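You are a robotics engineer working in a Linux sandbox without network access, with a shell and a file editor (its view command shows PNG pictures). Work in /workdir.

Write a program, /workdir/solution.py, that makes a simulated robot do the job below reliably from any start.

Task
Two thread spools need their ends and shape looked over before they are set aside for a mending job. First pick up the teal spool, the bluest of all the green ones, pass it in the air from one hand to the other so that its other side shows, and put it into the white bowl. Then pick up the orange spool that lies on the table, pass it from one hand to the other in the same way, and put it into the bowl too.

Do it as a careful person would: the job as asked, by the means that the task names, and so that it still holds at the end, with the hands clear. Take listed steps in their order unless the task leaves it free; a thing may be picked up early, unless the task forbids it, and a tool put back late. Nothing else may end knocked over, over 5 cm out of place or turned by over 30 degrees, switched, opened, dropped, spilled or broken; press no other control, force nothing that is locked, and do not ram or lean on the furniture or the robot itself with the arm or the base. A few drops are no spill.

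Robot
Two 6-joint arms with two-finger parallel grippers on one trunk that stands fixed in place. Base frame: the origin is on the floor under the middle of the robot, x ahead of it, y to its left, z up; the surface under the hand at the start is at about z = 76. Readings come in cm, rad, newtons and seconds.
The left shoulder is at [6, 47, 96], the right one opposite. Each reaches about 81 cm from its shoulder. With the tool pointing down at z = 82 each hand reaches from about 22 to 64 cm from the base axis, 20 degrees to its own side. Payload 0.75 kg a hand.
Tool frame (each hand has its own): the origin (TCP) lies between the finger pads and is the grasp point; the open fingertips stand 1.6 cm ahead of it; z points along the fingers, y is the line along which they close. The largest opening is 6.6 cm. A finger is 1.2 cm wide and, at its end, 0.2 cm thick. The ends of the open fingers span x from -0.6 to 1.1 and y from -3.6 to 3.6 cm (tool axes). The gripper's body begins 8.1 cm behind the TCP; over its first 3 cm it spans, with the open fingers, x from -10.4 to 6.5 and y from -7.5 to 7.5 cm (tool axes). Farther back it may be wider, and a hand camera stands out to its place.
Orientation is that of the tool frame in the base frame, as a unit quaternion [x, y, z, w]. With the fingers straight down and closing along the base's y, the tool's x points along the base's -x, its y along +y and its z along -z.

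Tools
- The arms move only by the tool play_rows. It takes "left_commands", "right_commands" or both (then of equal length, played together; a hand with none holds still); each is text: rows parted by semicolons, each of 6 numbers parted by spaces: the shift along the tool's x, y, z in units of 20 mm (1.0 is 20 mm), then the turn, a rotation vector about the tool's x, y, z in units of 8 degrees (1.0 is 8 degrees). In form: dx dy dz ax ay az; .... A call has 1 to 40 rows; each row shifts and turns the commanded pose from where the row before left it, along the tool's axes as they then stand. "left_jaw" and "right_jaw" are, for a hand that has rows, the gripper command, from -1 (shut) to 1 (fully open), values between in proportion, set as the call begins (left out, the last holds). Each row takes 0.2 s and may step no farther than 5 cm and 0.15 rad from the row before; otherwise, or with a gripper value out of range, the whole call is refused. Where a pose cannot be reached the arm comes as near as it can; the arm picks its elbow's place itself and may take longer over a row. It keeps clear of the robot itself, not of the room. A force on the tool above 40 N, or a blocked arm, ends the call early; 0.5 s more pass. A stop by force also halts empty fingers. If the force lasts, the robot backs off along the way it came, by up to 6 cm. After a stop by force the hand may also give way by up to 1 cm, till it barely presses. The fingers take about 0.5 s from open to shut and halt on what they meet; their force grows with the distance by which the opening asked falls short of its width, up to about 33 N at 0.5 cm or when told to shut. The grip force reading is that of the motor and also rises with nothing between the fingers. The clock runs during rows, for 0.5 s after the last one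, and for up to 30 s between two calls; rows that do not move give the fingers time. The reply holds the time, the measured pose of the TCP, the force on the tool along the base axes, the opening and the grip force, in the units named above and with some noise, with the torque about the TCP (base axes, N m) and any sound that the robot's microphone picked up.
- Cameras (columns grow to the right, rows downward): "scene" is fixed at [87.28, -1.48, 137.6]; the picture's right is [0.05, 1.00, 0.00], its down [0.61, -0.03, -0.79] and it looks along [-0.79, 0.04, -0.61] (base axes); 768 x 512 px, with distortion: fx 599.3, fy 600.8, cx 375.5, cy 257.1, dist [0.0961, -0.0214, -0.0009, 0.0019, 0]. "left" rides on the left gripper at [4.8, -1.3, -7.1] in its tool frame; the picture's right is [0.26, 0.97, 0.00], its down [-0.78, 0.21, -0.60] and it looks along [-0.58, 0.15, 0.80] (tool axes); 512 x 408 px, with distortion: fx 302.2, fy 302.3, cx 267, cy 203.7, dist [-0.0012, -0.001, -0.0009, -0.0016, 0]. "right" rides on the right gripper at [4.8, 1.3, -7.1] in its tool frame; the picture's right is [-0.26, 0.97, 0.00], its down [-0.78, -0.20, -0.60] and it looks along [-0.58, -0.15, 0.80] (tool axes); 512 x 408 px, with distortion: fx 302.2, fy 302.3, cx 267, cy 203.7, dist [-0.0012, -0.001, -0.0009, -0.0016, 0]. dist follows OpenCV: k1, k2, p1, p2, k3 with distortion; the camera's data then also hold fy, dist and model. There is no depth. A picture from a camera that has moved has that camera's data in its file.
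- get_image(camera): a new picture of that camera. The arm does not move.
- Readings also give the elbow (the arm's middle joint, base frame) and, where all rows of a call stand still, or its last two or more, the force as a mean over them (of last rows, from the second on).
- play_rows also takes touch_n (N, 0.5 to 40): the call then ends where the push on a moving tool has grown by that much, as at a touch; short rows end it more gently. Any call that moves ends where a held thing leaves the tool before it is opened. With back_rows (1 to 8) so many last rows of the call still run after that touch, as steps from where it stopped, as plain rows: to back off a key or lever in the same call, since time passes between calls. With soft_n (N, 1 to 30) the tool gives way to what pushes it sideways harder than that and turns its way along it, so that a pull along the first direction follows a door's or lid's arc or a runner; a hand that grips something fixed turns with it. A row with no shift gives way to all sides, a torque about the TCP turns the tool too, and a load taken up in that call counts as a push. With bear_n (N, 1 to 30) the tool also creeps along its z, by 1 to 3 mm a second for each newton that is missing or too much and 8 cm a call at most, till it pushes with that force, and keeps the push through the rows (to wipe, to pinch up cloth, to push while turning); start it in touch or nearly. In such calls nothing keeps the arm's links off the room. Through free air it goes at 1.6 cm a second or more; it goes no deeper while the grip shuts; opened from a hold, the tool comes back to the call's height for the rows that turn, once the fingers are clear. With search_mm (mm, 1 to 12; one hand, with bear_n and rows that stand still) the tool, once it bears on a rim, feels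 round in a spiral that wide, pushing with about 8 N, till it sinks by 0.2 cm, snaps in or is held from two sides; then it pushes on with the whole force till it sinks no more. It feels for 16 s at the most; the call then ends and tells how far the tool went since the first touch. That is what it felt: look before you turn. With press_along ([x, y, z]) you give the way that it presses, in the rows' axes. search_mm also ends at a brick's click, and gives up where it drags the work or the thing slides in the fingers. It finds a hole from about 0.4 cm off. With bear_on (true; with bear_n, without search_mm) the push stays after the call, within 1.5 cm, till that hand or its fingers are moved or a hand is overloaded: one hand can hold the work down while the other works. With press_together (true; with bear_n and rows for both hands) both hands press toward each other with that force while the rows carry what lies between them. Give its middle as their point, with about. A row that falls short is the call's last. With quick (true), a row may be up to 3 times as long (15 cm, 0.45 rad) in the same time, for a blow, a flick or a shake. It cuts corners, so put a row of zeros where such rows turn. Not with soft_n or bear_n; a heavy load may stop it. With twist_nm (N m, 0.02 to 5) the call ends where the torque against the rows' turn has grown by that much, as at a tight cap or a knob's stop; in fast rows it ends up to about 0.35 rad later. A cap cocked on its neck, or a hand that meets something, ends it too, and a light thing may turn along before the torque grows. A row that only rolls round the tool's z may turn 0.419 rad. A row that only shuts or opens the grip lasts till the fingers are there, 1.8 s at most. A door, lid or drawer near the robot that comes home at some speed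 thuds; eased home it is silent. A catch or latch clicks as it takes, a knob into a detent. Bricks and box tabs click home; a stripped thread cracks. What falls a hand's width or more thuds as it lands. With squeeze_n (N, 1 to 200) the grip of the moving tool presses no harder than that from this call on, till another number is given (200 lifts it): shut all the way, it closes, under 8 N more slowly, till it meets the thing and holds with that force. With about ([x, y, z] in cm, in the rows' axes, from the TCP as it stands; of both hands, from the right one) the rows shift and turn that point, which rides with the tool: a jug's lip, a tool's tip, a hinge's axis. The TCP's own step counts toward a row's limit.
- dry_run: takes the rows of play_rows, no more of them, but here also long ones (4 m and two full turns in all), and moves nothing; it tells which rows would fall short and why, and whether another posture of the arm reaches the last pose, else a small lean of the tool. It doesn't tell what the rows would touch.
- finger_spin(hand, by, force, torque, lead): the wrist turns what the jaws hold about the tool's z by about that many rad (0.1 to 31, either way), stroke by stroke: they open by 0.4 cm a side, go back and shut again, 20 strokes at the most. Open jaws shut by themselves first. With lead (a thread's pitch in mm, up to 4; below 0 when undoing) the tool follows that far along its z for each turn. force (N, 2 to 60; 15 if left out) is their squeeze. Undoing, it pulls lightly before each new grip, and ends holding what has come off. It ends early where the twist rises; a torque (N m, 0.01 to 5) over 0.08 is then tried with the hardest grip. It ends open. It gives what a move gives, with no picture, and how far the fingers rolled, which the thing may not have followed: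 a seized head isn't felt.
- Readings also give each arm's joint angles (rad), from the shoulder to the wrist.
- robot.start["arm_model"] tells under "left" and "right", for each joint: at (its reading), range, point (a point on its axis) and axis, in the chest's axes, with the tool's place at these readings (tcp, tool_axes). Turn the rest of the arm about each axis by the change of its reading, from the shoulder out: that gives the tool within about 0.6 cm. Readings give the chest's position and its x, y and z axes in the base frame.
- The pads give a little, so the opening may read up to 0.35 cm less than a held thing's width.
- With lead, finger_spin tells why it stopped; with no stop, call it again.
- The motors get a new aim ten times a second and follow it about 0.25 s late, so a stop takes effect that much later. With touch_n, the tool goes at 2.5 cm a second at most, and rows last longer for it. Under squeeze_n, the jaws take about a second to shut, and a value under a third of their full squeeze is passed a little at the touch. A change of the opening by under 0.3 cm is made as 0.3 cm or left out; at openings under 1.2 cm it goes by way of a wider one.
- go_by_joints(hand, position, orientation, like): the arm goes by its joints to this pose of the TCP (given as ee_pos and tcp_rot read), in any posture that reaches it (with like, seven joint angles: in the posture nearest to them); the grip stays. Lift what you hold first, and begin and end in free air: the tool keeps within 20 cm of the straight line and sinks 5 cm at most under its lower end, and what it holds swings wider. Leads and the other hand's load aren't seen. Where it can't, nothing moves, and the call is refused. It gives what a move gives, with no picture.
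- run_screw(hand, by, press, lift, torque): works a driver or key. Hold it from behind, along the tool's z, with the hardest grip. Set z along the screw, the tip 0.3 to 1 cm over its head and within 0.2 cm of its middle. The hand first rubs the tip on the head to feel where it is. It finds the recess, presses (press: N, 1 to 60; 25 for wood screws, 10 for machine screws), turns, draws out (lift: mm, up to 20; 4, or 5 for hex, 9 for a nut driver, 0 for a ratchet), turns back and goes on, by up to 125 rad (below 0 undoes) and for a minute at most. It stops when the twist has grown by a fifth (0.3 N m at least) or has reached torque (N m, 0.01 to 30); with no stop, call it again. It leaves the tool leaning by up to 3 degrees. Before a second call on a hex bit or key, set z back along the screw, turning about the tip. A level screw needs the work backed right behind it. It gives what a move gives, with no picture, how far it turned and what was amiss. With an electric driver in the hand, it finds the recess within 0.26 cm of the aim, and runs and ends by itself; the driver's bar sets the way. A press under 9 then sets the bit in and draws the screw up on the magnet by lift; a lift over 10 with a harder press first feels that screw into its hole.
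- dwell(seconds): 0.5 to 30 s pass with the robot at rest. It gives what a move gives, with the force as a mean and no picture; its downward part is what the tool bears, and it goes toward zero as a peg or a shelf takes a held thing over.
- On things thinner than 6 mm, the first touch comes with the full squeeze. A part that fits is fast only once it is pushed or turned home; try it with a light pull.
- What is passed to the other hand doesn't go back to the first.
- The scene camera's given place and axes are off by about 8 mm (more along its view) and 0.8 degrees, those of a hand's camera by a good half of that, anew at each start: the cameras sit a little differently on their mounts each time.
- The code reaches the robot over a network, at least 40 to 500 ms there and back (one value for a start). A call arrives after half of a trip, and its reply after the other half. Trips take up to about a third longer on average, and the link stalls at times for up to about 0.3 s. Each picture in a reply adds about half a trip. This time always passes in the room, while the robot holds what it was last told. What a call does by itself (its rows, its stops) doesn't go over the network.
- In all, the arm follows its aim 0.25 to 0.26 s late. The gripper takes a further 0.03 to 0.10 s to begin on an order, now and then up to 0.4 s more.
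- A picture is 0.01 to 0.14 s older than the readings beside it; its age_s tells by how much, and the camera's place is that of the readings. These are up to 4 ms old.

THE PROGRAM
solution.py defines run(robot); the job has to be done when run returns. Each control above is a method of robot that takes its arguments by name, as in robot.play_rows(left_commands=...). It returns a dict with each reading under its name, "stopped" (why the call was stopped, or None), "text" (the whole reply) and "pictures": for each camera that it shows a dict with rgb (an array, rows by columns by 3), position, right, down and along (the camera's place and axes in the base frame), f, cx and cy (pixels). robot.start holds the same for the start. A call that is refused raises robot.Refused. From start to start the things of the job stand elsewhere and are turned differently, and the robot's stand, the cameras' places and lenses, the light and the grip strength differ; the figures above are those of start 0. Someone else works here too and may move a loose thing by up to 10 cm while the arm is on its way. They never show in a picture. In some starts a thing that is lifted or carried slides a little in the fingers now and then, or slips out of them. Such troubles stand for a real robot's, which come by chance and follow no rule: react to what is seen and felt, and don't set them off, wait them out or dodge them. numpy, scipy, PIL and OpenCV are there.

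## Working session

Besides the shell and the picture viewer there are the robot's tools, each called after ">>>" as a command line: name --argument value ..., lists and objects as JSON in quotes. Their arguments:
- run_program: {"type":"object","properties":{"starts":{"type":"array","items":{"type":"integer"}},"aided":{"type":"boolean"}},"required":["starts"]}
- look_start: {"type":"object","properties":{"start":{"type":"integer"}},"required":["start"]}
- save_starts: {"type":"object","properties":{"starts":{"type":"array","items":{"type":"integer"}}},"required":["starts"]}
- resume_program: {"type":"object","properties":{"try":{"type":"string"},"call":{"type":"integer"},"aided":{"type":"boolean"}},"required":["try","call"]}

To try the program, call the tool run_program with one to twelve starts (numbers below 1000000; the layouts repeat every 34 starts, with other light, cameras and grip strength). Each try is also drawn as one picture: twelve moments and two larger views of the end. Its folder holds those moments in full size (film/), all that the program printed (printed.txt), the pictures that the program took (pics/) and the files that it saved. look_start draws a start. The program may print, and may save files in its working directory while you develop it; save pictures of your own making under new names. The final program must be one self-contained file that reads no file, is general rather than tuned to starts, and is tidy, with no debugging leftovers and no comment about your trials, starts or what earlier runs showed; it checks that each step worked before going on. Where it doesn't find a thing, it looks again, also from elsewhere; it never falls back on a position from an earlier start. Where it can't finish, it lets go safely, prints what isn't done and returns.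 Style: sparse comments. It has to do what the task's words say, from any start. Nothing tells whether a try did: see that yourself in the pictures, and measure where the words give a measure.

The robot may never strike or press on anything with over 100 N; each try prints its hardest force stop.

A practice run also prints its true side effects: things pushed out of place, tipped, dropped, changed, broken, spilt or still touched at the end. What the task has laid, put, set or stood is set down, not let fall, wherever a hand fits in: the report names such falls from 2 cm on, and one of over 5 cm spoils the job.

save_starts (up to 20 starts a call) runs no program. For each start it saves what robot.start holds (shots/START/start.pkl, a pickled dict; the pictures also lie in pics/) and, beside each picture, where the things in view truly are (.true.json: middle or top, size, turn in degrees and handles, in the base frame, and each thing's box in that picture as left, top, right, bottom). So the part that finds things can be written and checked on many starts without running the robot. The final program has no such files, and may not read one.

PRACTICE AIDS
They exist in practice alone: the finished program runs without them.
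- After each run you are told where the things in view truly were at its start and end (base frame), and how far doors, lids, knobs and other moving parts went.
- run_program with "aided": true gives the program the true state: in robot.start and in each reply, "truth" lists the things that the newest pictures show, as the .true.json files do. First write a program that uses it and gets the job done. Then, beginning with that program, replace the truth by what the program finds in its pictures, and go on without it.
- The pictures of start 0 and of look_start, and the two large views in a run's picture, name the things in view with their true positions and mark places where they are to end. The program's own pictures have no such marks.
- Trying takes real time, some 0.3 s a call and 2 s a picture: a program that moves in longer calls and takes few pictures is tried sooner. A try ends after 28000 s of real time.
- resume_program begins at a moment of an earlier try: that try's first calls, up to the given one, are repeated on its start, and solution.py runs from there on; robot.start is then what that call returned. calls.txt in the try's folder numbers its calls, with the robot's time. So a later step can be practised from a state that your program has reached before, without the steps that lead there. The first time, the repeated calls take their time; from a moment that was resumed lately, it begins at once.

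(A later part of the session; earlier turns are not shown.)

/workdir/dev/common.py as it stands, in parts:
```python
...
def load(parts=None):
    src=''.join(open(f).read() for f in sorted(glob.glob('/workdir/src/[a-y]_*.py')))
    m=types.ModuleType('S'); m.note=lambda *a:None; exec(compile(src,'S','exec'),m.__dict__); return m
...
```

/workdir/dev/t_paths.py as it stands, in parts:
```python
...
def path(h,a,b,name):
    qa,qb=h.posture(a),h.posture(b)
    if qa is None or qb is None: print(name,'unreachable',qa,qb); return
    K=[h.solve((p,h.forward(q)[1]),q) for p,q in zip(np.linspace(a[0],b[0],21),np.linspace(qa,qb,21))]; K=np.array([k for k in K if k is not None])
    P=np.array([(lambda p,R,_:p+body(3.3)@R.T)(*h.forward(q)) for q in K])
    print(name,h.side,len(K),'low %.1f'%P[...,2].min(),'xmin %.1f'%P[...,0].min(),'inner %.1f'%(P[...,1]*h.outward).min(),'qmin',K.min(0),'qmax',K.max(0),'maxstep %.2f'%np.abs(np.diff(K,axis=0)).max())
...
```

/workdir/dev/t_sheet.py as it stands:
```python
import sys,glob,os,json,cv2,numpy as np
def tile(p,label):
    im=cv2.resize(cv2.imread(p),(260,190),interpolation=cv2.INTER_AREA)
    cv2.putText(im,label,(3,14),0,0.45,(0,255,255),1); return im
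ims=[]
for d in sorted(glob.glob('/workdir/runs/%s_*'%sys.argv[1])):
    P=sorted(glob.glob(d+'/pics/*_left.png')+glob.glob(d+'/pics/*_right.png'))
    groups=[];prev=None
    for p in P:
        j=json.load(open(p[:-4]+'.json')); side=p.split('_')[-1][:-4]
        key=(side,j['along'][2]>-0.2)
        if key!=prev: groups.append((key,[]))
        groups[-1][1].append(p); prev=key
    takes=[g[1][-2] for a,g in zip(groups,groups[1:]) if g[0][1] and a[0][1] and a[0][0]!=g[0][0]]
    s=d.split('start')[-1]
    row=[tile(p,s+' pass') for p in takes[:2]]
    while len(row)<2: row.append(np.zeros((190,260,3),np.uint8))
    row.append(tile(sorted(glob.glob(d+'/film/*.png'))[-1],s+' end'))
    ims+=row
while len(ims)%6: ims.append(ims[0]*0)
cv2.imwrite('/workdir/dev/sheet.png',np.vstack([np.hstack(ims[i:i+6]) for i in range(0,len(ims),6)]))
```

View /workdir/dev/sheet23.png

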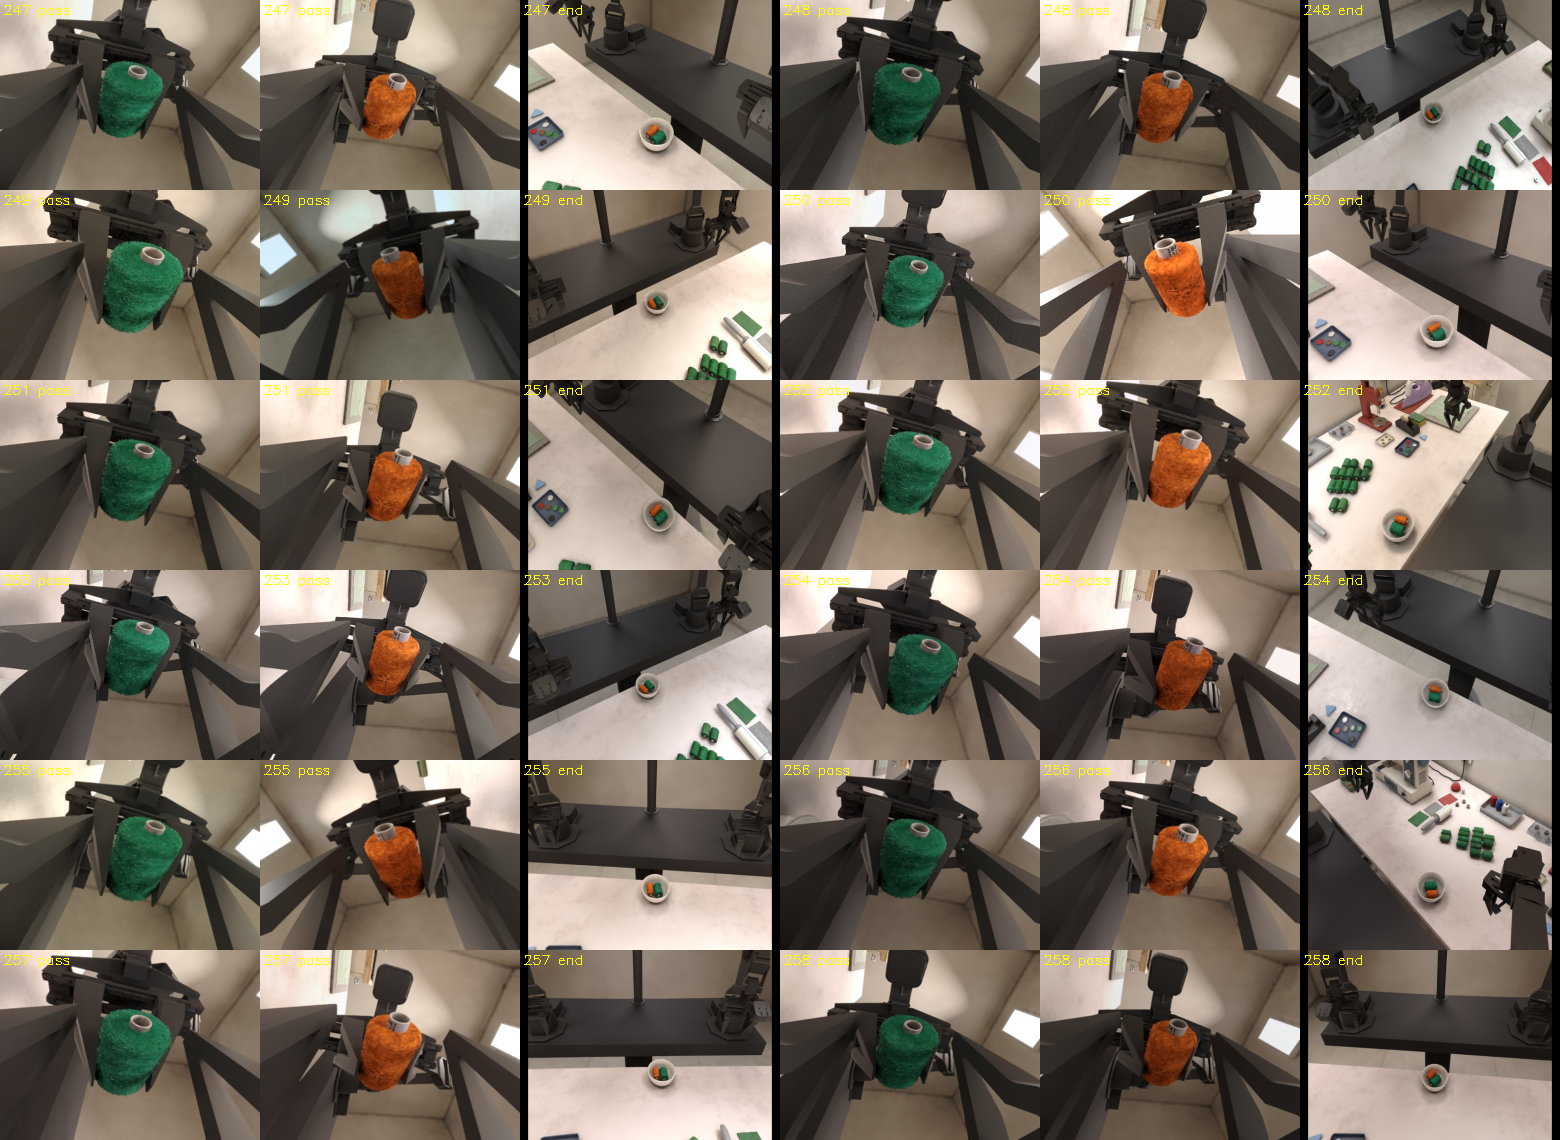

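View /workdir/dev/sheet24.png

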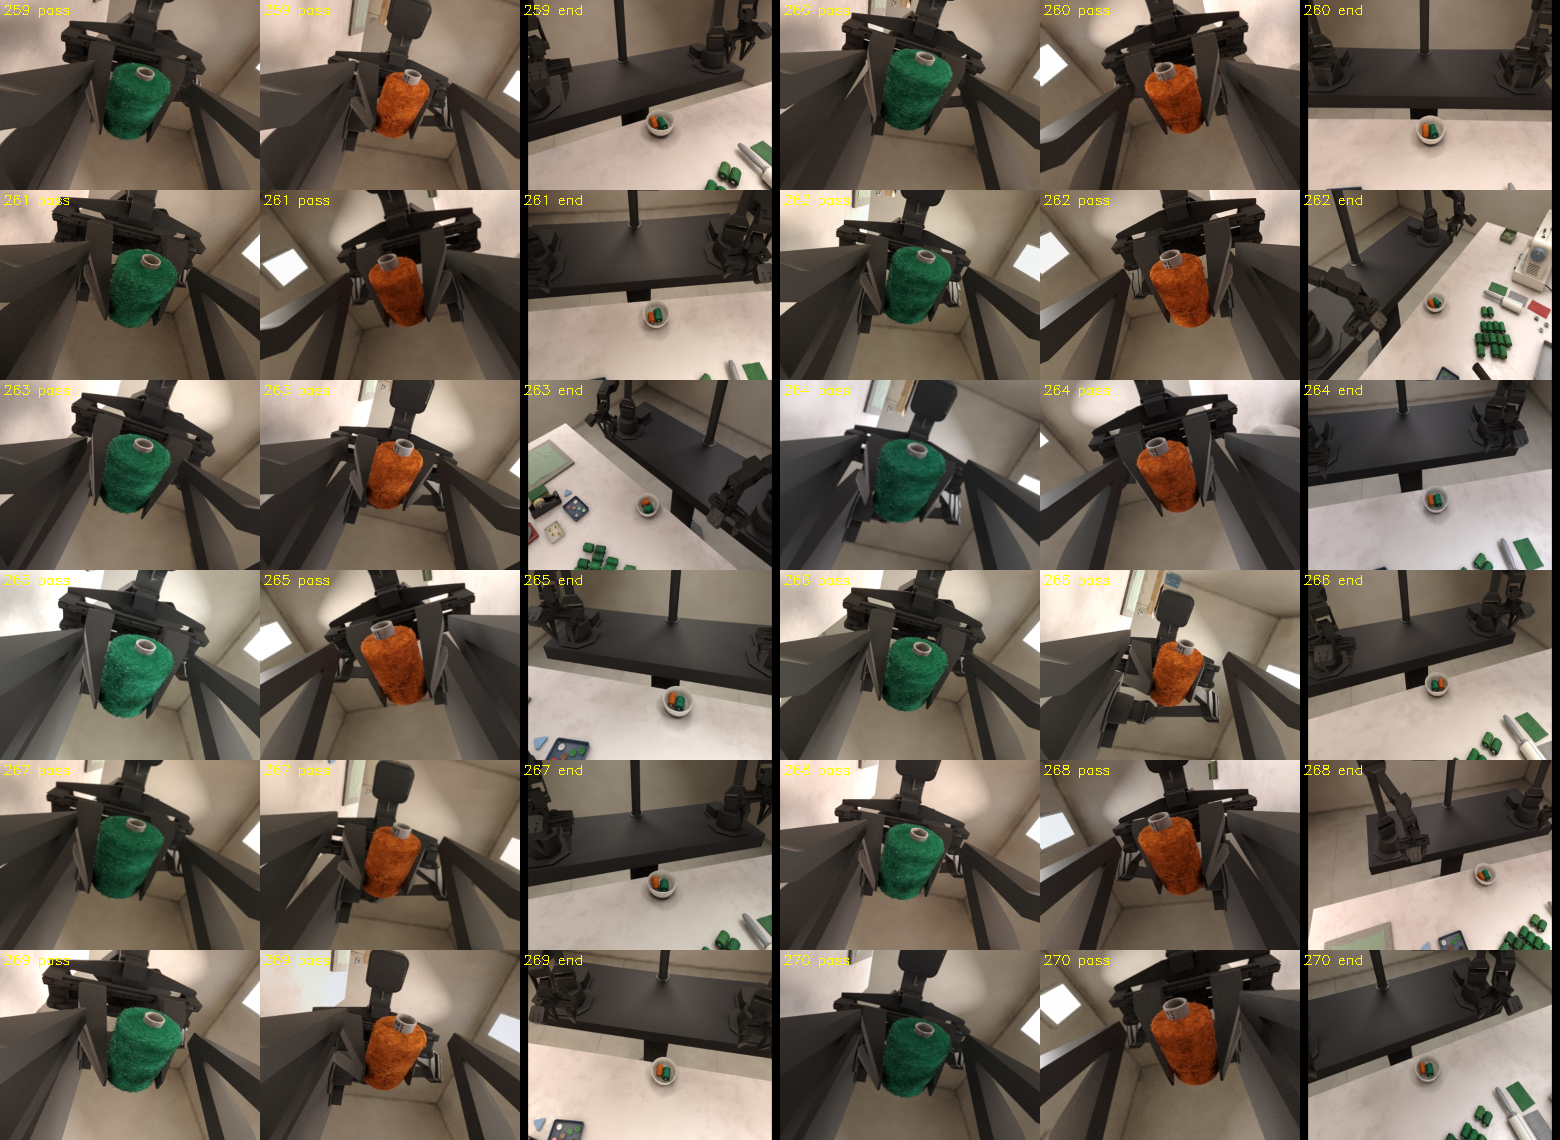

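>>> run_program --starts '[271,272,273,274,275,276,277,278,279,280]'

```text
start 271: the program ran to its end; ended at 195 s after 95 calls; force stops 0; side effects: none; picture: runs/025_start271/film.png
truly, at the start (base frame, cm): thread spool middle [49.6, -8.4, 77.8], turned -60.0 degrees; damping bowl middle [37.2, 10.9, 78.6], turned -180.0 degrees; thread spool middle [49.5, 5.5, 77.4], turned -60.0 degrees; moss green thread spool middle [61.8, 17.8, 77.5], turned 34.0 degrees; forest green thread spool middle [64.6, 19.5, 77.5], turned 33.0 degrees; forest green thread spool middle [65.1, 9.4, 77.5], turned 33.0 degrees; lint roller middle [66.9, 29.6, 78.5], turned 1.0 degrees; taped bottle green thread spool middle [65.9, 1.6, 77.7], turned 34.0 degrees; forest green thread spool middle [67.8, 10.8, 77.5], turned 33.0 degrees
truly, at the end (base frame, cm): thread spool middle [37.0, 12.3, 78.5], turned -89.0 degrees; damping bowl middle [37.0, 11.3, 78.6], turned 177.0 degrees; thread spool middle [36.4, 9.1, 78.7], turned -89.0 degrees; tailors chalk middle [60.2, -36.9, 76.3], turned -70.0 degrees; button middle [59.9, -28.7, 76.6], turned 10.0 degrees; button middle [60.8, -23.9, 76.6], turned -40.0 degrees; button middle [59.7, -21.2, 76.6], turned -90.0 degrees; button middle [62.4, -26.2, 76.6], turned 110.0 degrees; button tray middle [62.0, -25.0, 76.9], turned -87.0 degrees; button middle [64.2, -28.8, 76.6], turned 160.0 degrees; button middle [63.9, -21.6, 76.6], turned 60.0 degrees
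truly, parts that move: lint roller drum turns from 0 (shut) to 360 (open) degrees: 0 at the start, 0 to 0 on the way, 0 at the end; stitch length dial turns from -60 (shut) to 60 (open) degrees: -20 at the start, -20 to -20 on the way, -20 at the end; stitch pattern dial turns from -60 (shut) to 60 (open) degrees: -60 at the start, -60 to -60 on the way, -60 at the end

start 272: the program ran to its end; ended at 192 s after 96 calls; force stops 0; side effects: none; picture: runs/025_start272/film.png
truly, at the start (base frame, cm): thread spool middle [44.6, -8.4, 77.8], turned -60.0 degrees; damping bowl middle [32.9, 3.1, 78.6], turned -79.0 degrees; thread spool middle [44.5, 5.5, 77.4], turned -60.0 degrees; button middle [54.7, -21.2, 76.6], turned -90.0 degrees; button middle [55.8, -23.9, 76.6], turned -40.0 degrees; moss green thread spool middle [56.8, 17.8, 77.5], turned 34.0 degrees; button tray middle [57.0, -25.0, 76.9], turned -87.0 degrees; button middle [58.9, -21.6, 76.6], turned 60.0 degrees; button middle [54.9, -28.7, 76.6], turned 10.0 degrees; button middle [57.4, -26.2, 76.6], turned 110.0 degrees; taped bottle green thread spool middle [60.9, 1.6, 77.7], turned 34.0 degrees; forest green thread spool middle [59.6, 19.5, 77.5], turned 33.0 degrees; forest green thread spool middle [60.1, 9.4, 77.5], turned 33.0 degrees; leaf green thread spool middle [64.0, -3.1, 77.7], turned 33.0 degrees; button middle [59.2, -28.8, 76.6], turned 160.0 degrees; forest green thread spool middle [62.8, 10.8, 77.5], turned 33.0 degrees
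truly, at the end (base frame, cm): thread spool middle [33.2, 4.0, 78.5], turned -92.0 degrees; damping bowl middle [32.8, 3.4, 78.6], turned -77.0 degrees; thread spool middle [32.6, 0.9, 78.9], turned -92.0 degrees; tailors chalk middle [55.2, -36.9, 76.3], turned -70.0 degrees; button middle [54.9, -28.7, 76.6], turned 10.0 degrees; button middle [55.8, -23.9, 76.6], turned -40.0 degrees; button middle [54.7, -21.2, 76.6], turned -90.0 degrees; button middle [57.4, -26.2, 76.6], turned 110.0 degrees; button tray middle [57.0, -25.0, 76.9], turned -87.0 degrees; button middle [59.2, -28.8, 76.6], turned 160.0 degrees; button middle [58.9, -21.6, 76.6], turned 60.0 degrees; tape dispenser middle [67.0, -38.0, 78.7], turned -8.0 degrees; sticky tape roll middle [69.2, -38.3, 80.5], turned -8.0 degrees; sponge middle [66.5, -47.0, 77.6]; forest green thread spool middle [60.1, 9.4, 77.5], turned 33.0 degrees
truly, parts that move: stitch length dial turns from -60 (shut) to 60 (open) degrees: -20 at the start, -20 to -20 on the way, -20 at the end

start 273: the program ran to its end; ended at 215 s after 110 calls; force stops 0; side effects: none; picture: runs/025_start273/film.png
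truly, at the start (base frame, cm): thread spool middle [49.6, -8.4, 77.8], turned -60.0 degrees; damping bowl middle [35.8, 8.4, 78.6], turned 59.0 degrees; thread spool middle [49.5, 5.5, 77.4], turned -60.0 degrees; button middle [59.7, -21.2, 76.6], turned -90.0 degrees; button middle [60.8, -23.9, 76.6], turned -40.0 degrees; button middle [59.9, -28.7, 76.6], turned 10.0 degrees; button tray middle [62.0, -25.0, 76.9], turned -87.0 degrees; button middle [62.4, -26.2, 76.6], turned 110.0 degrees; button middle [63.9, -21.6, 76.6], turned 60.0 degrees; button middle [64.2, -28.8, 76.6], turned 160.0 degrees; tailors chalk middle [60.2, -36.9, 76.3], turned -70.0 degrees; moss green thread spool middle [61.8, 17.8, 77.5], turned 34.0 degrees; lint roller middle [66.9, 29.6, 78.5], turned 1.0 degrees; forest green thread spool middle [64.6, 19.5, 77.5], turned 33.0 degrees; taped bottle green thread spool middle [65.9, 1.6, 77.7], turned 34.0 degrees; leaf green thread spool middle [69.0, -3.1, 77.7], turned 33.0 degrees
truly, at the end (base frame, cm): thread spool middle [35.8, 9.1, 78.5], turned 90.0 degrees; damping bowl middle [35.8, 8.4, 78.6], turned 59.0 degrees; thread spool middle [35.4, 6.0, 78.8], turned -89.0 degrees; tailors chalk middle [60.2, -36.9, 76.3], turned -70.0 degrees; button middle [59.9, -28.7, 76.6], turned 10.0 degrees; button middle [60.8, -23.9, 76.6], turned -40.0 degrees; button middle [59.7, -21.2, 76.6], turned -90.0 degrees; button middle [62.4, -26.2, 76.6], turned 110.0 degrees; button tray middle [62.0, -25.0, 76.9], turned -87.0 degrees; button middle [64.2, -28.8, 76.6], turned 160.0 degrees; moss green thread spool middle [61.8, 17.8, 77.5], turned 34.0 degrees; button middle [63.9, -21.6, 76.6], turned 60.0 degrees; forest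 green thread spool middle [64.6, 19.5, 77.5], turned 33.0 degrees
truly, parts that move: lint roller drum turns from 0 (shut) to 360 (open) degrees: 0 at the start, 0 to 0 on the way, 0 at the end
teal spool: it isn't where it was

start 274: the program ran to its end; ended at 183 s after 114 calls; force stops 0; side effects: none; picture: runs/025_start274/film.png
truly, at the start (base frame, cm): thread spool middle [44.6, -13.4, 77.8], turned -60.0 degrees; damping bowl middle [29.3, -4.1, 78.6], turned -169.0 degrees; thread spool middle [44.5, 0.5, 77.4], turned -60.0 degrees; moss green thread spool middle [56.8, 12.8, 77.5], turned 34.0 degrees; button middle [54.7, -26.2, 76.6], turned -90.0 degrees; forest green thread spool middle [59.6, 14.5, 77.5], turned 33.0 degrees; forest green thread spool middle [60.1, 4.4, 77.5], turned 33.0 degrees; button middle [55.8, -28.9, 76.6], turned -40.0 degrees; button middle [54.9, -33.7, 76.6], turned 10.0 degrees; button tray middle [57.0, -30.0, 76.9], turned -87.0 degrees; forest green thread spool middle [62.8, 5.8, 77.5], turned 33.0 degrees; button middle [57.4, -31.2, 76.6], turned 110.0 degrees; taped bottle green thread spool middle [60.9, -3.4, 77.7], turned 34.0 degrees; lint roller middle [61.9, 24.6, 78.5], turned 1.0 degrees; button middle [58.9, -26.6, 76.6], turned 60.0 degrees; button middle [59.2, -33.8, 76.6], turned 160.0 degrees
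truly, at the end (base frame, cm): thread spool middle [30.7, -2.5, 78.5], turned -127.0 degrees; damping bowl middle [30.1, -3.1, 78.6], turned -168.0 degrees; thread spool middle [27.9, -4.4, 78.8], turned -100.0 degrees; button middle [54.9, -33.7, 76.6], turned 10.0 degrees; tailors chalk middle [55.2, -41.9, 76.3], turned -70.0 degrees; button middle [54.7, -26.2, 76.6], turned -90.0 degrees; button middle [55.8, -28.9, 76.6], turned -40.0 degrees; felt patch middle [57.1, 33.5, 76.1], turned -85.0 degrees; button tray middle [57.0, -30.0, 76.9], turned -87.0 degrees; button middle [57.4, -31.2, 76.6], turned 110.0 degrees; button middle [59.2, -33.8, 76.6], turned 160.0 degrees; button middle [58.9, -26.6, 76.6], turned 60.0 degrees; lint roller middle [61.9, 24.6, 78.5], turned 1.0 degrees; moss green thread spool middle [56.8, 12.8, 77.5], turned 34.0 degrees; forest green thread spool middle [59.6, 14.5, 77.5], turned 33.0 degrees; tape dispenser middle [67.0, -43.0, 78.7], turned -8.0 degrees
truly, parts that move: stitch pattern dial turns from -60 (shut) to 60 (open) degrees: -60 at the start, -60 to -60 on the way, -60 at the end; power switch slides from 0 (shut) to 22 (open) mm: 0 at the start, 0 to 0 on the way, 0 at the end; lint roller drum turns from 0 (shut) to 360 (open) degrees: 0 at the start, 0 to 0 on the way, 0 at the end; stitch length dial turns from -60 (shut) to 60 (open) degrees: -20 at the start, -20 to -20 on the way, -20 at the end
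orange spool: it isn't where it was

start 275: the program ran to its end; ended at 166 s after 96 calls; force stops 0; side effects: none; picture: runs/025_start275/film.png
truly, at the start (base frame, cm): thread spool middle [44.6, -3.4, 77.8], turned -60.0 degrees; damping bowl middle [31.3, 9.4, 78.6], turned 171.0 degrees; thread spool middle [44.5, 10.5, 77.4], turned -60.0 degrees; button middle [54.7, -16.2, 76.6], turned -90.0 degrees; moss green thread spool middle [56.8, 22.8, 77.5], turned 34.0 degrees; button middle [55.8, -18.9, 76.6], turned -40.0 degrees; button middle [54.9, -23.7, 76.6], turned 10.0 degrees; forest green thread spool middle [59.6, 24.5, 77.5], turned 33.0 degrees; forest green thread spool middle [60.1, 14.4, 77.5], turned 33.0 degrees; button tray middle [57.0, -20.0, 76.9], turned -87.0 degrees
truly, at the end (base frame, cm): thread spool middle [31.7, 10.4, 78.5], turned -103.0 degrees; damping bowl middle [31.3, 9.7, 78.6], turned 168.0 degrees; thread spool middle [31.3, 7.2, 78.8], turned -88.0 degrees; tailors chalk middle [55.2, -31.9, 76.3], turned -70.0 degrees; button middle [54.9, -23.7, 76.6], turned 10.0 degrees; lint roller middle [61.9, 34.6, 78.5], turned 1.0 degrees; felt patch middle [57.1, 43.5, 76.1], turned -85.0 degrees; moss green thread spool middle [56.8, 22.8, 77.5], turned 34.0 degrees; button middle [57.4, -21.2, 76.6], turned 110.0 degrees; button tray middle [57.0, -20.0, 76.9], turned -87.0 degrees; button middle [59.2, -23.8, 76.6], turned 160.0 degrees; forest green thread spool middle [59.6, 24.5, 77.5], turned 33.0 degrees; tape dispenser middle [67.0, -33.0, 78.7], turned -8.0 degrees; sponge middle [66.5, -42.0, 77.6]; pressing mat middle [55.0, -62.0, 76.6], turned -89.0 degrees; linen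 square middle [55.4, -62.3, 77.3], its own corners [[42.0, -50.2, 77.3], [42.8, -73.9, 77.4], [67.1, -73.6, 77.3], [66.4, -49.9, 77.4]], 100% lying open
truly, parts that move: stitch length dial turns from -60 (shut) to 60 (open) degrees: -20 at the start, -20 to -20 on the way, -20 at the end; lint roller drum turns from 0 (shut) to 360 (open) degrees: 0 at the start, 0 to 0 on the way, 0 at the end; stitch pattern dial turns from -60 (shut) to 60 (open) degrees: -60 at the start, -60 to -60 on the way, -60 at the end; handwheel turns from 0 (shut) to 360 (open) degrees: -0 at the start, -0 to -0 on the way, -0 at the end; snap press lever turns from 0 (shut) to 32 (open) degrees: -0 at the start, -0 to -0 on the way, -0 at the end; press ram slides from 0 (shut) to 39 (open) mm: -0 at the start, -0 to -0 on the way, -0 at the end

start 276: the program ran to its end; ended at 160 s after 94 calls; force stops 0; side effects: none; picture: runs/025_start276/film.png
truly, at the start (base frame, cm): thread spool middle [49.6, -8.4, 77.8], turned -60.0 degrees; damping bowl middle [36.3, 2.2, 78.6], turned -135.0 degrees; thread spool middle [49.5, 5.5, 77.4], turned -60.0 degrees; button middle [59.7, -21.2, 76.6], turned -90.0 degrees; button middle [60.8, -23.9, 76.6], turned -40.0 degrees; button middle [59.9, -28.7, 76.6], turned 10.0 degrees; button tray middle [62.0, -25.0, 76.9], turned -87.0 degrees; button middle [63.9, -21.6, 76.6], turned 60.0 degrees; button middle [62.4, -26.2, 76.6], turned 110.0 degrees; moss green thread spool middle [61.8, 17.8, 77.5], turned 34.0 degrees; taped bottle green thread spool middle [65.9, 1.6, 77.7], turned 34.0 degrees; button middle [64.2, -28.8, 76.6], turned 160.0 degrees; leaf green thread spool middle [69.0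, -3.1, 77.7], turned 33.0 degrees; forest green thread spool middle [64.6, 19.5, 77.5], turned 33.0 degrees; forest green thread spool middle [65.1, 9.4, 77.5], turned 33.0 degrees; tailors chalk middle [60.2, -36.9, 76.3], turned -70.0 degrees
truly, at the end (base frame, cm): thread spool middle [36.0, 3.7, 78.5], turned -79.0 degrees; damping bowl middle [35.9, 2.8, 78.6], turned -138.0 degrees; thread spool middle [36.3, 0.6, 79.4], turned -108.0 degrees; tailors chalk middle [60.2, -36.9, 76.3], turned -70.0 degrees; button middle [59.9, -28.7, 76.6], turned 10.0 degrees; button middle [60.8, -23.9, 76.6], turned -40.0 degrees; button middle [59.7, -21.2, 76.6], turned -90.0 degrees; button middle [62.4, -26.2, 76.6], turned 110.0 degrees; button tray middle [62.0, -25.0, 76.9], turned -87.0 degrees; button middle [64.2, -28.8, 76.6], turned 160.0 degrees; button middle [63.9, -21.6, 76.6], turned 60.0 degrees
truly, parts that move: lint roller drum turns from 0 (shut) to 360 (open) degrees: 0 at the start, 0 to 0 on the way, 0 at the end

start 277: the program ran to its end; ended at 189 s after 104 calls; force stops 0; side effects: none; picture: runs/025_start277/film.png
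truly, at the start (base frame, cm): thread spool middle [44.6, -3.4, 77.8], turned -60.0 degrees; damping bowl middle [31.3, 6.7, 78.6], turned -133.0 degrees; thread spool middle [44.5, 10.5, 77.4], turned -60.0 degrees; moss green thread spool middle [56.8, 22.8, 77.5], turned 34.0 degrees; forest green thread spool middle [59.6, 24.5, 77.5], turned 33.0 degrees; lint roller middle [61.9, 34.6, 78.5], turned 1.0 degrees; forest green thread spool middle [60.1, 14.4, 77.5], turned 33.0 degrees; forest green thread spool middle [62.8, 15.8, 77.5], turned 33.0 degrees; taped forest green thread spool middle [65.4, 17.6, 77.6], turned 33.0 degrees; taped bottle green thread spool middle [60.9, 6.6, 77.7], turned 34.0 degrees; taped bottle green thread spool middle [63.6, 8.6, 77.7], turned 34.0 degrees; felt patch middle [57.1, 43.5, 76.1], turned -85.0 degrees; taped jade green thread spool middle [68.0, 19.2, 77.5], turned 33.0 degrees; taped jade green thread spool middle [66.4, 10.6, 77.7], turned 34.0 degrees; button middle [54.7, -16.2, 76.6], turned -90.0 degrees; lint roller drum middle [67.8, 34.7, 78.5], turned to 0.0 degrees (shut 0.0, open 360.0)
truly, at the end (base frame, cm): thread spool middle [32.4, 14.2, 78.5], turned -95.0 degrees; damping bowl middle [32.2, 14.0, 78.6], turned -142.0 degrees; thread spool middle [32.5, 11.4, 80.1], turned 147.0 degrees; tailors chalk middle [55.2, -31.9, 76.3], turned -70.0 degrees; button middle [54.9, -23.7, 76.6], turned 10.0 degrees; lint roller middle [61.9, 34.6, 78.5], turned 1.0 degrees; felt patch middle [57.1, 43.5, 76.1], turned -85.0 degrees; moss green thread spool middle [56.8, 22.8, 77.5], turned 34.0 degrees; button middle [57.4, -21.2, 76.6], turned 110.0 degrees; forest green thread spool middle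 [59.6, 24.5, 77.5], turned 33.0 degrees; button tray middle [57.0, -20.0, 76.9], turned -87.0 degrees; button middle [59.2, -23.8, 76.6], turned 160.0 degrees; tape dispenser middle [67.0, -33.0, 78.7], turned -8.0 degrees; pressing mat middle [55.0, -62.0, 76.6], turned -89.0 degrees; linen square middle [55.4, -62.3, 77.3], its own corners [[42.0, -50.2, 77.3], [42.8, -73.9, 77.4], [67.1, -73.6, 77.3], [66.4, -49.9, 77.4]], 100% lying open; sponge middle [66.5, -42.0, 77.6]
truly, parts that move: lint roller drum turns from 0 (shut) to 360 (open) degrees: 0 at the start, 0 to 0 on the way, 0 at the end; stitch length dial turns from -60 (shut) to 60 (open) degrees: -20 at the start, -20 to -20 on the way, -20 at the end; stitch pattern dial turns from -60 (shut) to 60 (open) degrees: -60 at the start, -60 to -60 on the way, -60 at the end; snap press lever turns from 0 (shut) to 32 (open) degrees: -0 at the start, -0 to -0 on the way, -0 at the end; press ram slides from 0 (shut) to 39 (open) mm: -0 at the start, -0 to -0 on the way, -0 at the end
orange spool: the bowl isn't where it was

start 278: the program ran to its end; ended at 159 s after 93 calls; force stops 0; side effects: none; picture: runs/025_start278/film.png
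truly, at the start (base frame, cm): thread spool middle [49.6, -13.4, 77.8], turned -60.0 degrees; damping bowl middle [36.1, 9.1, 78.6], turned 147.0 degrees; thread spool middle [49.5, 0.5, 77.4], turned -60.0 degrees; moss green thread spool middle [61.8, 12.8, 77.5], turned 34.0 degrees; forest green thread spool middle [64.6, 14.5, 77.5], turned 33.0 degrees; forest green thread spool middle [65.1, 4.4, 77.5], turned 33.0 degrees; lint roller middle [66.9, 24.6, 78.5], turned 1.0 degrees; forest green thread spool middle [67.8, 5.8, 77.5], turned 33.0 degrees; button middle [59.7, -26.2, 76.6], turned -90.0 degrees; taped bottle green thread spool middle [65.9, -3.4, 77.7], turned 34.0 degrees; felt patch middle [62.1, 33.5, 76.1], turned -85.0 degrees; button middle [60.8, -28.9, 76.6], turned -40.0 degrees; taped forest green thread spool middle [70.4, 7.6, 77.6], turned 33.0 degrees; taped bottle green thread spool middle [68.6, -1.4, 77.7], turned 34.0 degrees; button middle [59.9, -33.7, 76.6], turned 10.0 degrees; button tray middle [62.0, -30.0, 76.9], turned -87.0 degrees
truly, at the end (base frame, cm): thread spool middle [35.9, 9.6, 78.5], turned -87.0 degrees; damping bowl middle [36.1, 8.9, 78.6], turned 148.0 degrees; thread spool middle [36.4, 6.4, 78.8], turned -88.0 degrees; button middle [59.9, -33.7, 76.6], turned 10.0 degrees; tailors chalk middle [60.2, -41.9, 76.3], turned -70.0 degrees; button middle [59.7, -26.2, 76.6], turned -90.0 degrees; button middle [60.8, -28.9, 76.6], turned -40.0 degrees; felt patch middle [62.1, 33.5, 76.1], turned -85.0 degrees; button tray middle [62.0, -30.0, 76.9], turned -87.0 degrees; button middle [62.4, -31.2, 76.6], turned 110.0 degrees; button middle [64.2, -33.8, 76.6], turned 160.0 degrees; lint roller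 middle [66.9, 24.6, 78.5], turned 1.0 degrees; button middle [63.9, -26.6, 76.6], turned 60.0 degrees; stitch pattern dial middle [69.4, 50.1, 89.5], turned to -60.0 degrees (shut -60.0, open 60.0); power switch middle [65.6, 51.1, 79.6], slid to 0.0 (shut 0.0, open 2.2); moss green thread spool middle [61.8, 12.8, 77.5], turned 34.0 degrees
truly, parts that move: stitch pattern dial turns from -60 (shut) to 60 (open) degrees: -60 at the start, -60 to -60 on the way, -60 at the end; power switch slides from 0 (shut) to 22 (open) mm: 0 at the start, 0 to 0 on the way, 0 at the end; lint roller drum turns from 0 (shut) to 360 (open) degrees: 0 at the start, 0 to 0 on the way, 0 at the end; stitch length dial turns from -60 (shut) to 60 (open) degrees: -20 at the start, -20 to -20 on the way, -20 at the end

start 279: the program ran to its end; ended at 194 s after 107 calls; force stops 0; side effects: none; picture: runs/025_start279/film.png
truly, at the start (base frame, cm): thread spool middle [44.6, -18.4, 77.8], turned -60.0 degrees; damping bowl middle [29.7, 3.5, 78.6], turned 94.0 degrees; thread spool middle [44.5, -4.5, 77.4], turned -60.0 degrees; moss green thread spool middle [56.8, 7.8, 77.5], turned 34.0 degrees; button middle [54.7, -31.2, 76.6], turned -90.0 degrees; button middle [55.8, -33.9, 76.6], turned -40.0 degrees; button middle [54.9, -38.7, 76.6], turned 10.0 degrees; button tray middle [57.0, -35.0, 76.9], turned -87.0 degrees; button middle [57.4, -36.2, 76.6], turned 110.0 degrees; forest green thread spool middle [59.6, 9.5, 77.5], turned 33.0 degrees; button middle [58.9, -31.6, 76.6], turned 60.0 degrees; button middle [59.2, -38.8, 76.6], turned 160.0 degrees; lint roller middle [61.9, 19.6, 78.5], turned 1.0 degrees; snap press lever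 middle [76.2, -41.0, 107.0], turned to -0.0 degrees (shut 0.0, open 32.0); forest green thread spool middle [60.1, -0.6, 77.5], turned 33.0 degrees; tailors chalk middle [55.2, -46.9, 76.3], turned -70.0 degrees
truly, at the end (base frame, cm): thread spool middle [29.3, 4.8, 78.5], turned -79.0 degrees; damping bowl middle [29.5, 3.7, 78.6], turned 95.0 degrees; thread spool middle [30.6, 1.8, 78.7], turned 99.0 degrees; button middle [54.9, -38.7, 76.6], turned 10.0 degrees; button middle [54.7, -31.2, 76.6], turned -90.0 degrees; button middle [55.8, -33.9, 76.6], turned -40.0 degrees; button tray middle [57.0, -35.0, 76.9], turned -87.0 degrees; tailors chalk middle [55.2, -46.9, 76.3], turned -70.0 degrees; button middle [57.4, -36.2, 76.6], turned 110.0 degrees; stitch length dial middle [64.4, 45.1, 97.8], turned to -20.0 degrees (shut -60.0, open 60.0); felt patch middle [57.0, 28.5, 76.1], turned -85.0 degrees; stitch pattern dial middle [64.4, 45.1, 89.5], turned to -60.0 degrees (shut -60.0, open 60.0); button middle [58.9, -31.6, 76.6], turned 60.0 degrees; button middle [59.2, -38.8, 76.6], turned 160.0 degrees; power switch middle [60.5, 46.1, 79.6], slid to 0.0 (shut 0.0, open 2.2); lint roller middle [61.9, 19.6, 78.5], turned 1.0 degrees
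truly, parts that move: snap press lever turns from 0 (shut) to 32 (open) degrees: -0 at the start, -0 to -0 on the way, -0 at the end; stitch length dial turns from -60 (shut) to 60 (open) degrees: -20 at the start, -20 to -20 on the way, -20 at the end; stitch pattern dial turns from -60 (shut) to 60 (open) degrees: -60 at the start, -60 to -60 on the way, -60 at the end; power switch slides from 0 (shut) to 22 (open) mm: 0 at the start, 0 to 0 on the way, 0 at the end; handwheel turns from 0 (shut) to 360 (open) degrees: -0 at the start, -0 to -0 on the way, -0 at the end; lint roller drum turns from 0 (shut) to 360 (open) degrees: 0 at the start, 0 to 0 on the way, 0 at the end; speed slider slides from 0 (shut) to 40 (open) mm: 0 at the start, 0 to 0 on the way, 0 at the end; accessory drawer slides from 0 (shut) to 65 (open) mm: 0 at the start, 0 to 0 on the way, 0 at the end

start 280: the program ran to its end; ended at 181 s after 97 calls; force stops 0; side effects: none; picture: runs/025_start280/film.png
truly, at the start (base frame, cm): thread spool middle [44.6, -8.4, 77.8], turned -60.0 degrees; damping bowl middle [29.7, 9.1, 78.6], turned 101.0 degrees; thread spool middle [44.5, 5.5, 77.4], turned -60.0 degrees; moss green thread spool middle [56.8, 17.8, 77.5], turned 34.0 degrees; button middle [54.7, -21.2, 76.6], turned -90.0 degrees; forest green thread spool middle [59.6, 19.5, 77.5], turned 33.0 degrees; button middle [55.8, -23.9, 76.6], turned -40.0 degrees; forest green thread spool middle [60.1, 9.4, 77.5], turned 33.0 degrees; taped bottle green thread spool middle [60.9, 1.6, 77.7], turned 34.0 degrees; button middle [58.9, -21.6, 76.6], turned 60.0 degrees; button tray middle [57.0, -25.0, 76.9], turned -87.0 degrees; button middle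 [54.9, -28.7, 76.6], turned 10.0 degrees; button middle [57.4, -26.2, 76.6], turned 110.0 degrees; forest green thread spool middle [62.8, 10.8, 77.5], turned 33.0 degrees; lint roller middle [61.9, 29.6, 78.5], turned 1.0 degrees; leaf green thread spool middle [64.0, -3.1, 77.7], turned 33.0 degrees
truly, at the end (base frame, cm): thread spool middle [29.6, 10.0, 78.5], turned -89.0 degrees; damping bowl middle [29.7, 9.1, 78.6], turned 101.0 degrees; thread spool middle [29.6, 6.8, 78.7], turned -89.0 degrees; tailors chalk middle [55.2, -36.9, 76.3], turned -70.0 degrees; button middle [54.9, -28.7, 76.6], turned 10.0 degrees; lint roller middle [61.9, 29.6, 78.5], turned 1.0 degrees; button middle [57.4, -26.2, 76.6], turned 110.0 degrees; button tray middle [57.0, -25.0, 76.9], turned -87.0 degrees; button middle [59.2, -28.8, 76.6], turned 160.0 degrees; tape dispenser middle [67.0, -38.0, 78.7], turned -8.0 degrees; sticky tape roll middle [69.2, -38.3, 80.5], turned -8.0 degrees; sponge middle [66.5, -47.0, 77.6]
truly, parts that move: power switch slides from 0 (shut) to 22 (open) mm: 0 at the start, 0 to 0 on the way, 0 at the end; lint roller drum turns from 0 (shut) to 360 (open) degrees: 0 at the start, 0 to 0 on the way, 0 at the end; stitch length dial turns from -60 (shut) to 60 (open) degrees: -20 at the start, -20 to -20 on the way, -20 at the end; stitch pattern dial turns from -60 (shut) to 60 (open) degrees: -60 at the start, -60 to -60 on the way, -60 at the end; handwheel turns from 0 (shut) to 360 (open) degrees: -0 at the start, -0 to -0 on the way, -0 at the end
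```

```bash
cd /workdir && python3 dev/t_sheet.py 025 && ls runs/025_start277/pics/*.png | xargs -n1 basename | tr '\n' ' '; python3 - <<'E'
import glob,cv2,numpy as np,os,json
P=sorted(glob.glob('/workdir/runs/025_start277/pics/*.png'))[-16:]
ims=[]
for p in P:
    im=cv2.resize(cv2.imread(p),(390,300),interpolation=cv2.INTER_AREA)
    j=json.load(open(p[:-4]+'.json'))
    cv2.putText(im,os.path.basename(p)+' '+str([round(x) for x in j['position']]),(3,16),0,0.5,(0,0,255),2); ims.append(im)
cv2.imwrite('/workdir/dev/m.png',np.vstack([np.hstack(ims[i:i+4]) for i in range(0,16,4)]))
E
```

```text
000_left.png 000_right.png 000_scene.png 001_scene.png 002_scene.png 007_right.png 010_right.png 013_right.png 016_right.png 019_right.png 023_left.png 025_left.png 028_left.png 030_left.png 036_left.png 039_left.png 042_left.png 049_left.png 052_left.png 054_left.png 059_left.png 060_scene.png 061_scene.png 064_left.png 068_left.png 071_left.png 074_left.png 077_left.png 081_right.png 083_right.png 085_right.png 088_right.png 094_right.png 098_right.png 101_right.png 103_scene.png 104_right.png 106_right.png 109_right.png 115_right.png 118_right.png 120_right.png 124_right.png 
```

View /workdir/dev/m.png

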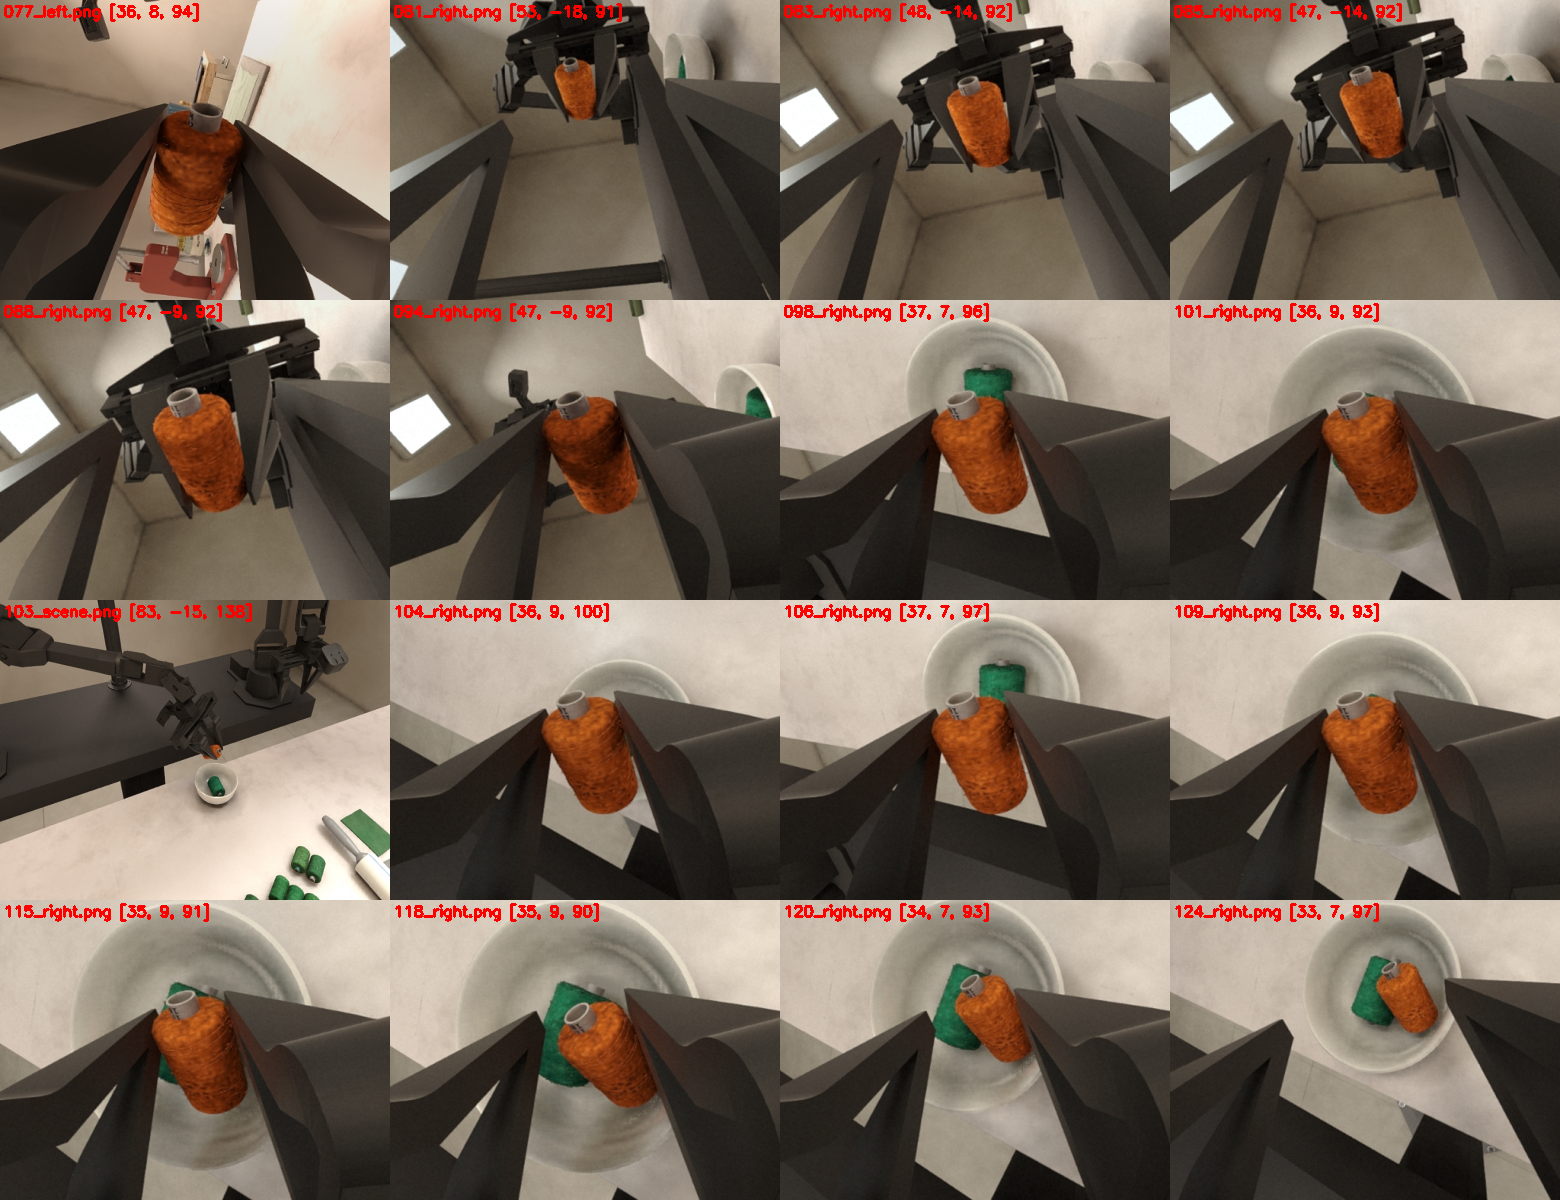

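View /workdir/runs/025_start277/film.png

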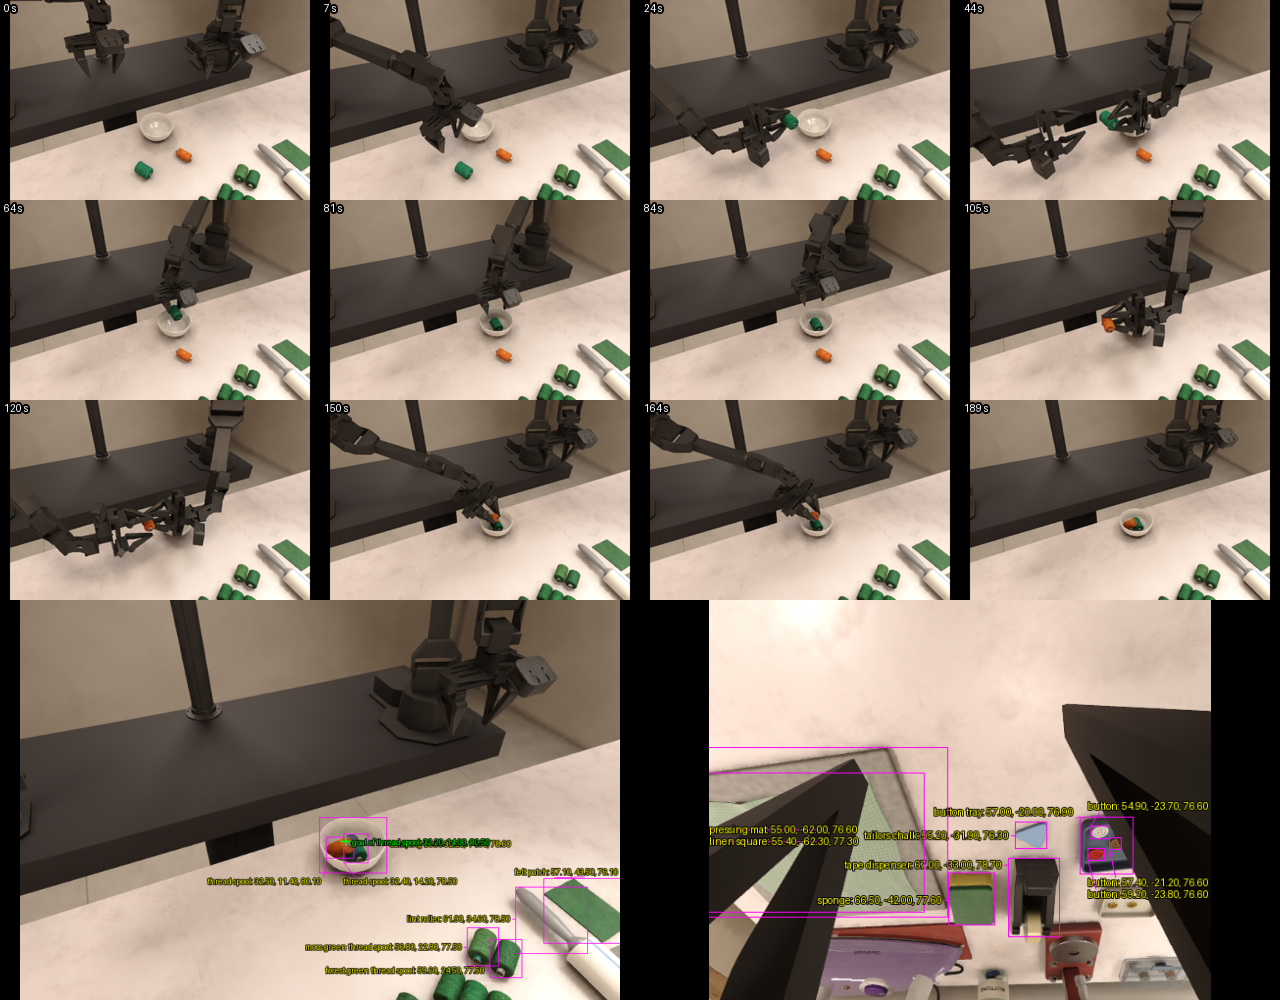

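```bash
cd /workdir && python3 - <<'E'
import glob,cv2,numpy as np,os,json
d='/workdir/runs/025_start277/'
P=[d+'pics/%s.png'%n for n in ('023_left','030_left','036_left','039_left')]+sorted(glob.glob(d+'film/*.png'))[2:5]+[d+'pics/042_left.png']
ims=[]
for p in P:
    im=cv2.resize(cv2.imread(p),(390,290),interpolation=cv2.INTER_AREA)
    s=os.path.basename(p)
    if 'pics' in p: s+=' '+str([round(x) for x in json.load(open(p[:-4]+'.json'))['position']])
    cv2.putText(im,s,(3,16),0,0.5,(0,0,255),2); ims.append(im)
cv2.imwrite('/workdir/dev/m.png',np.vstack([np.hstack(ims[i:i+4]) for i in range(0,8,4)]))
E
sed -n 24,38p runs/025_start277/calls.txt; cmp solution.py runs/025_start277/solution.py && echo same; grep -n 'open(\|truth\|pickle\|note(\|DEV' solution.py; cat runs/02[345]_*/printed.txt | sort | uniq -c
```

```text
24 39.0 s play_rows
25 39.1 s get_image
26 40.8 s play_rows
27 41.8 s play_rows
28 44.3 s play_rows
29 48.8 s play_rows
30 49.0 s get_image
31 59.1 s play_rows
32 59.2 s get_image
33 64.5 s play_rows
34 64.6 s get_image
35 66.8 s play_rows
36 68.8 s play_rows
37 70.3 s play_rows
38 71.8 s play_rows
same
      2 orange spool: it isn't where it was
      1 orange spool: the bowl isn't where it was
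      6 teal spool: it isn't where it was
```

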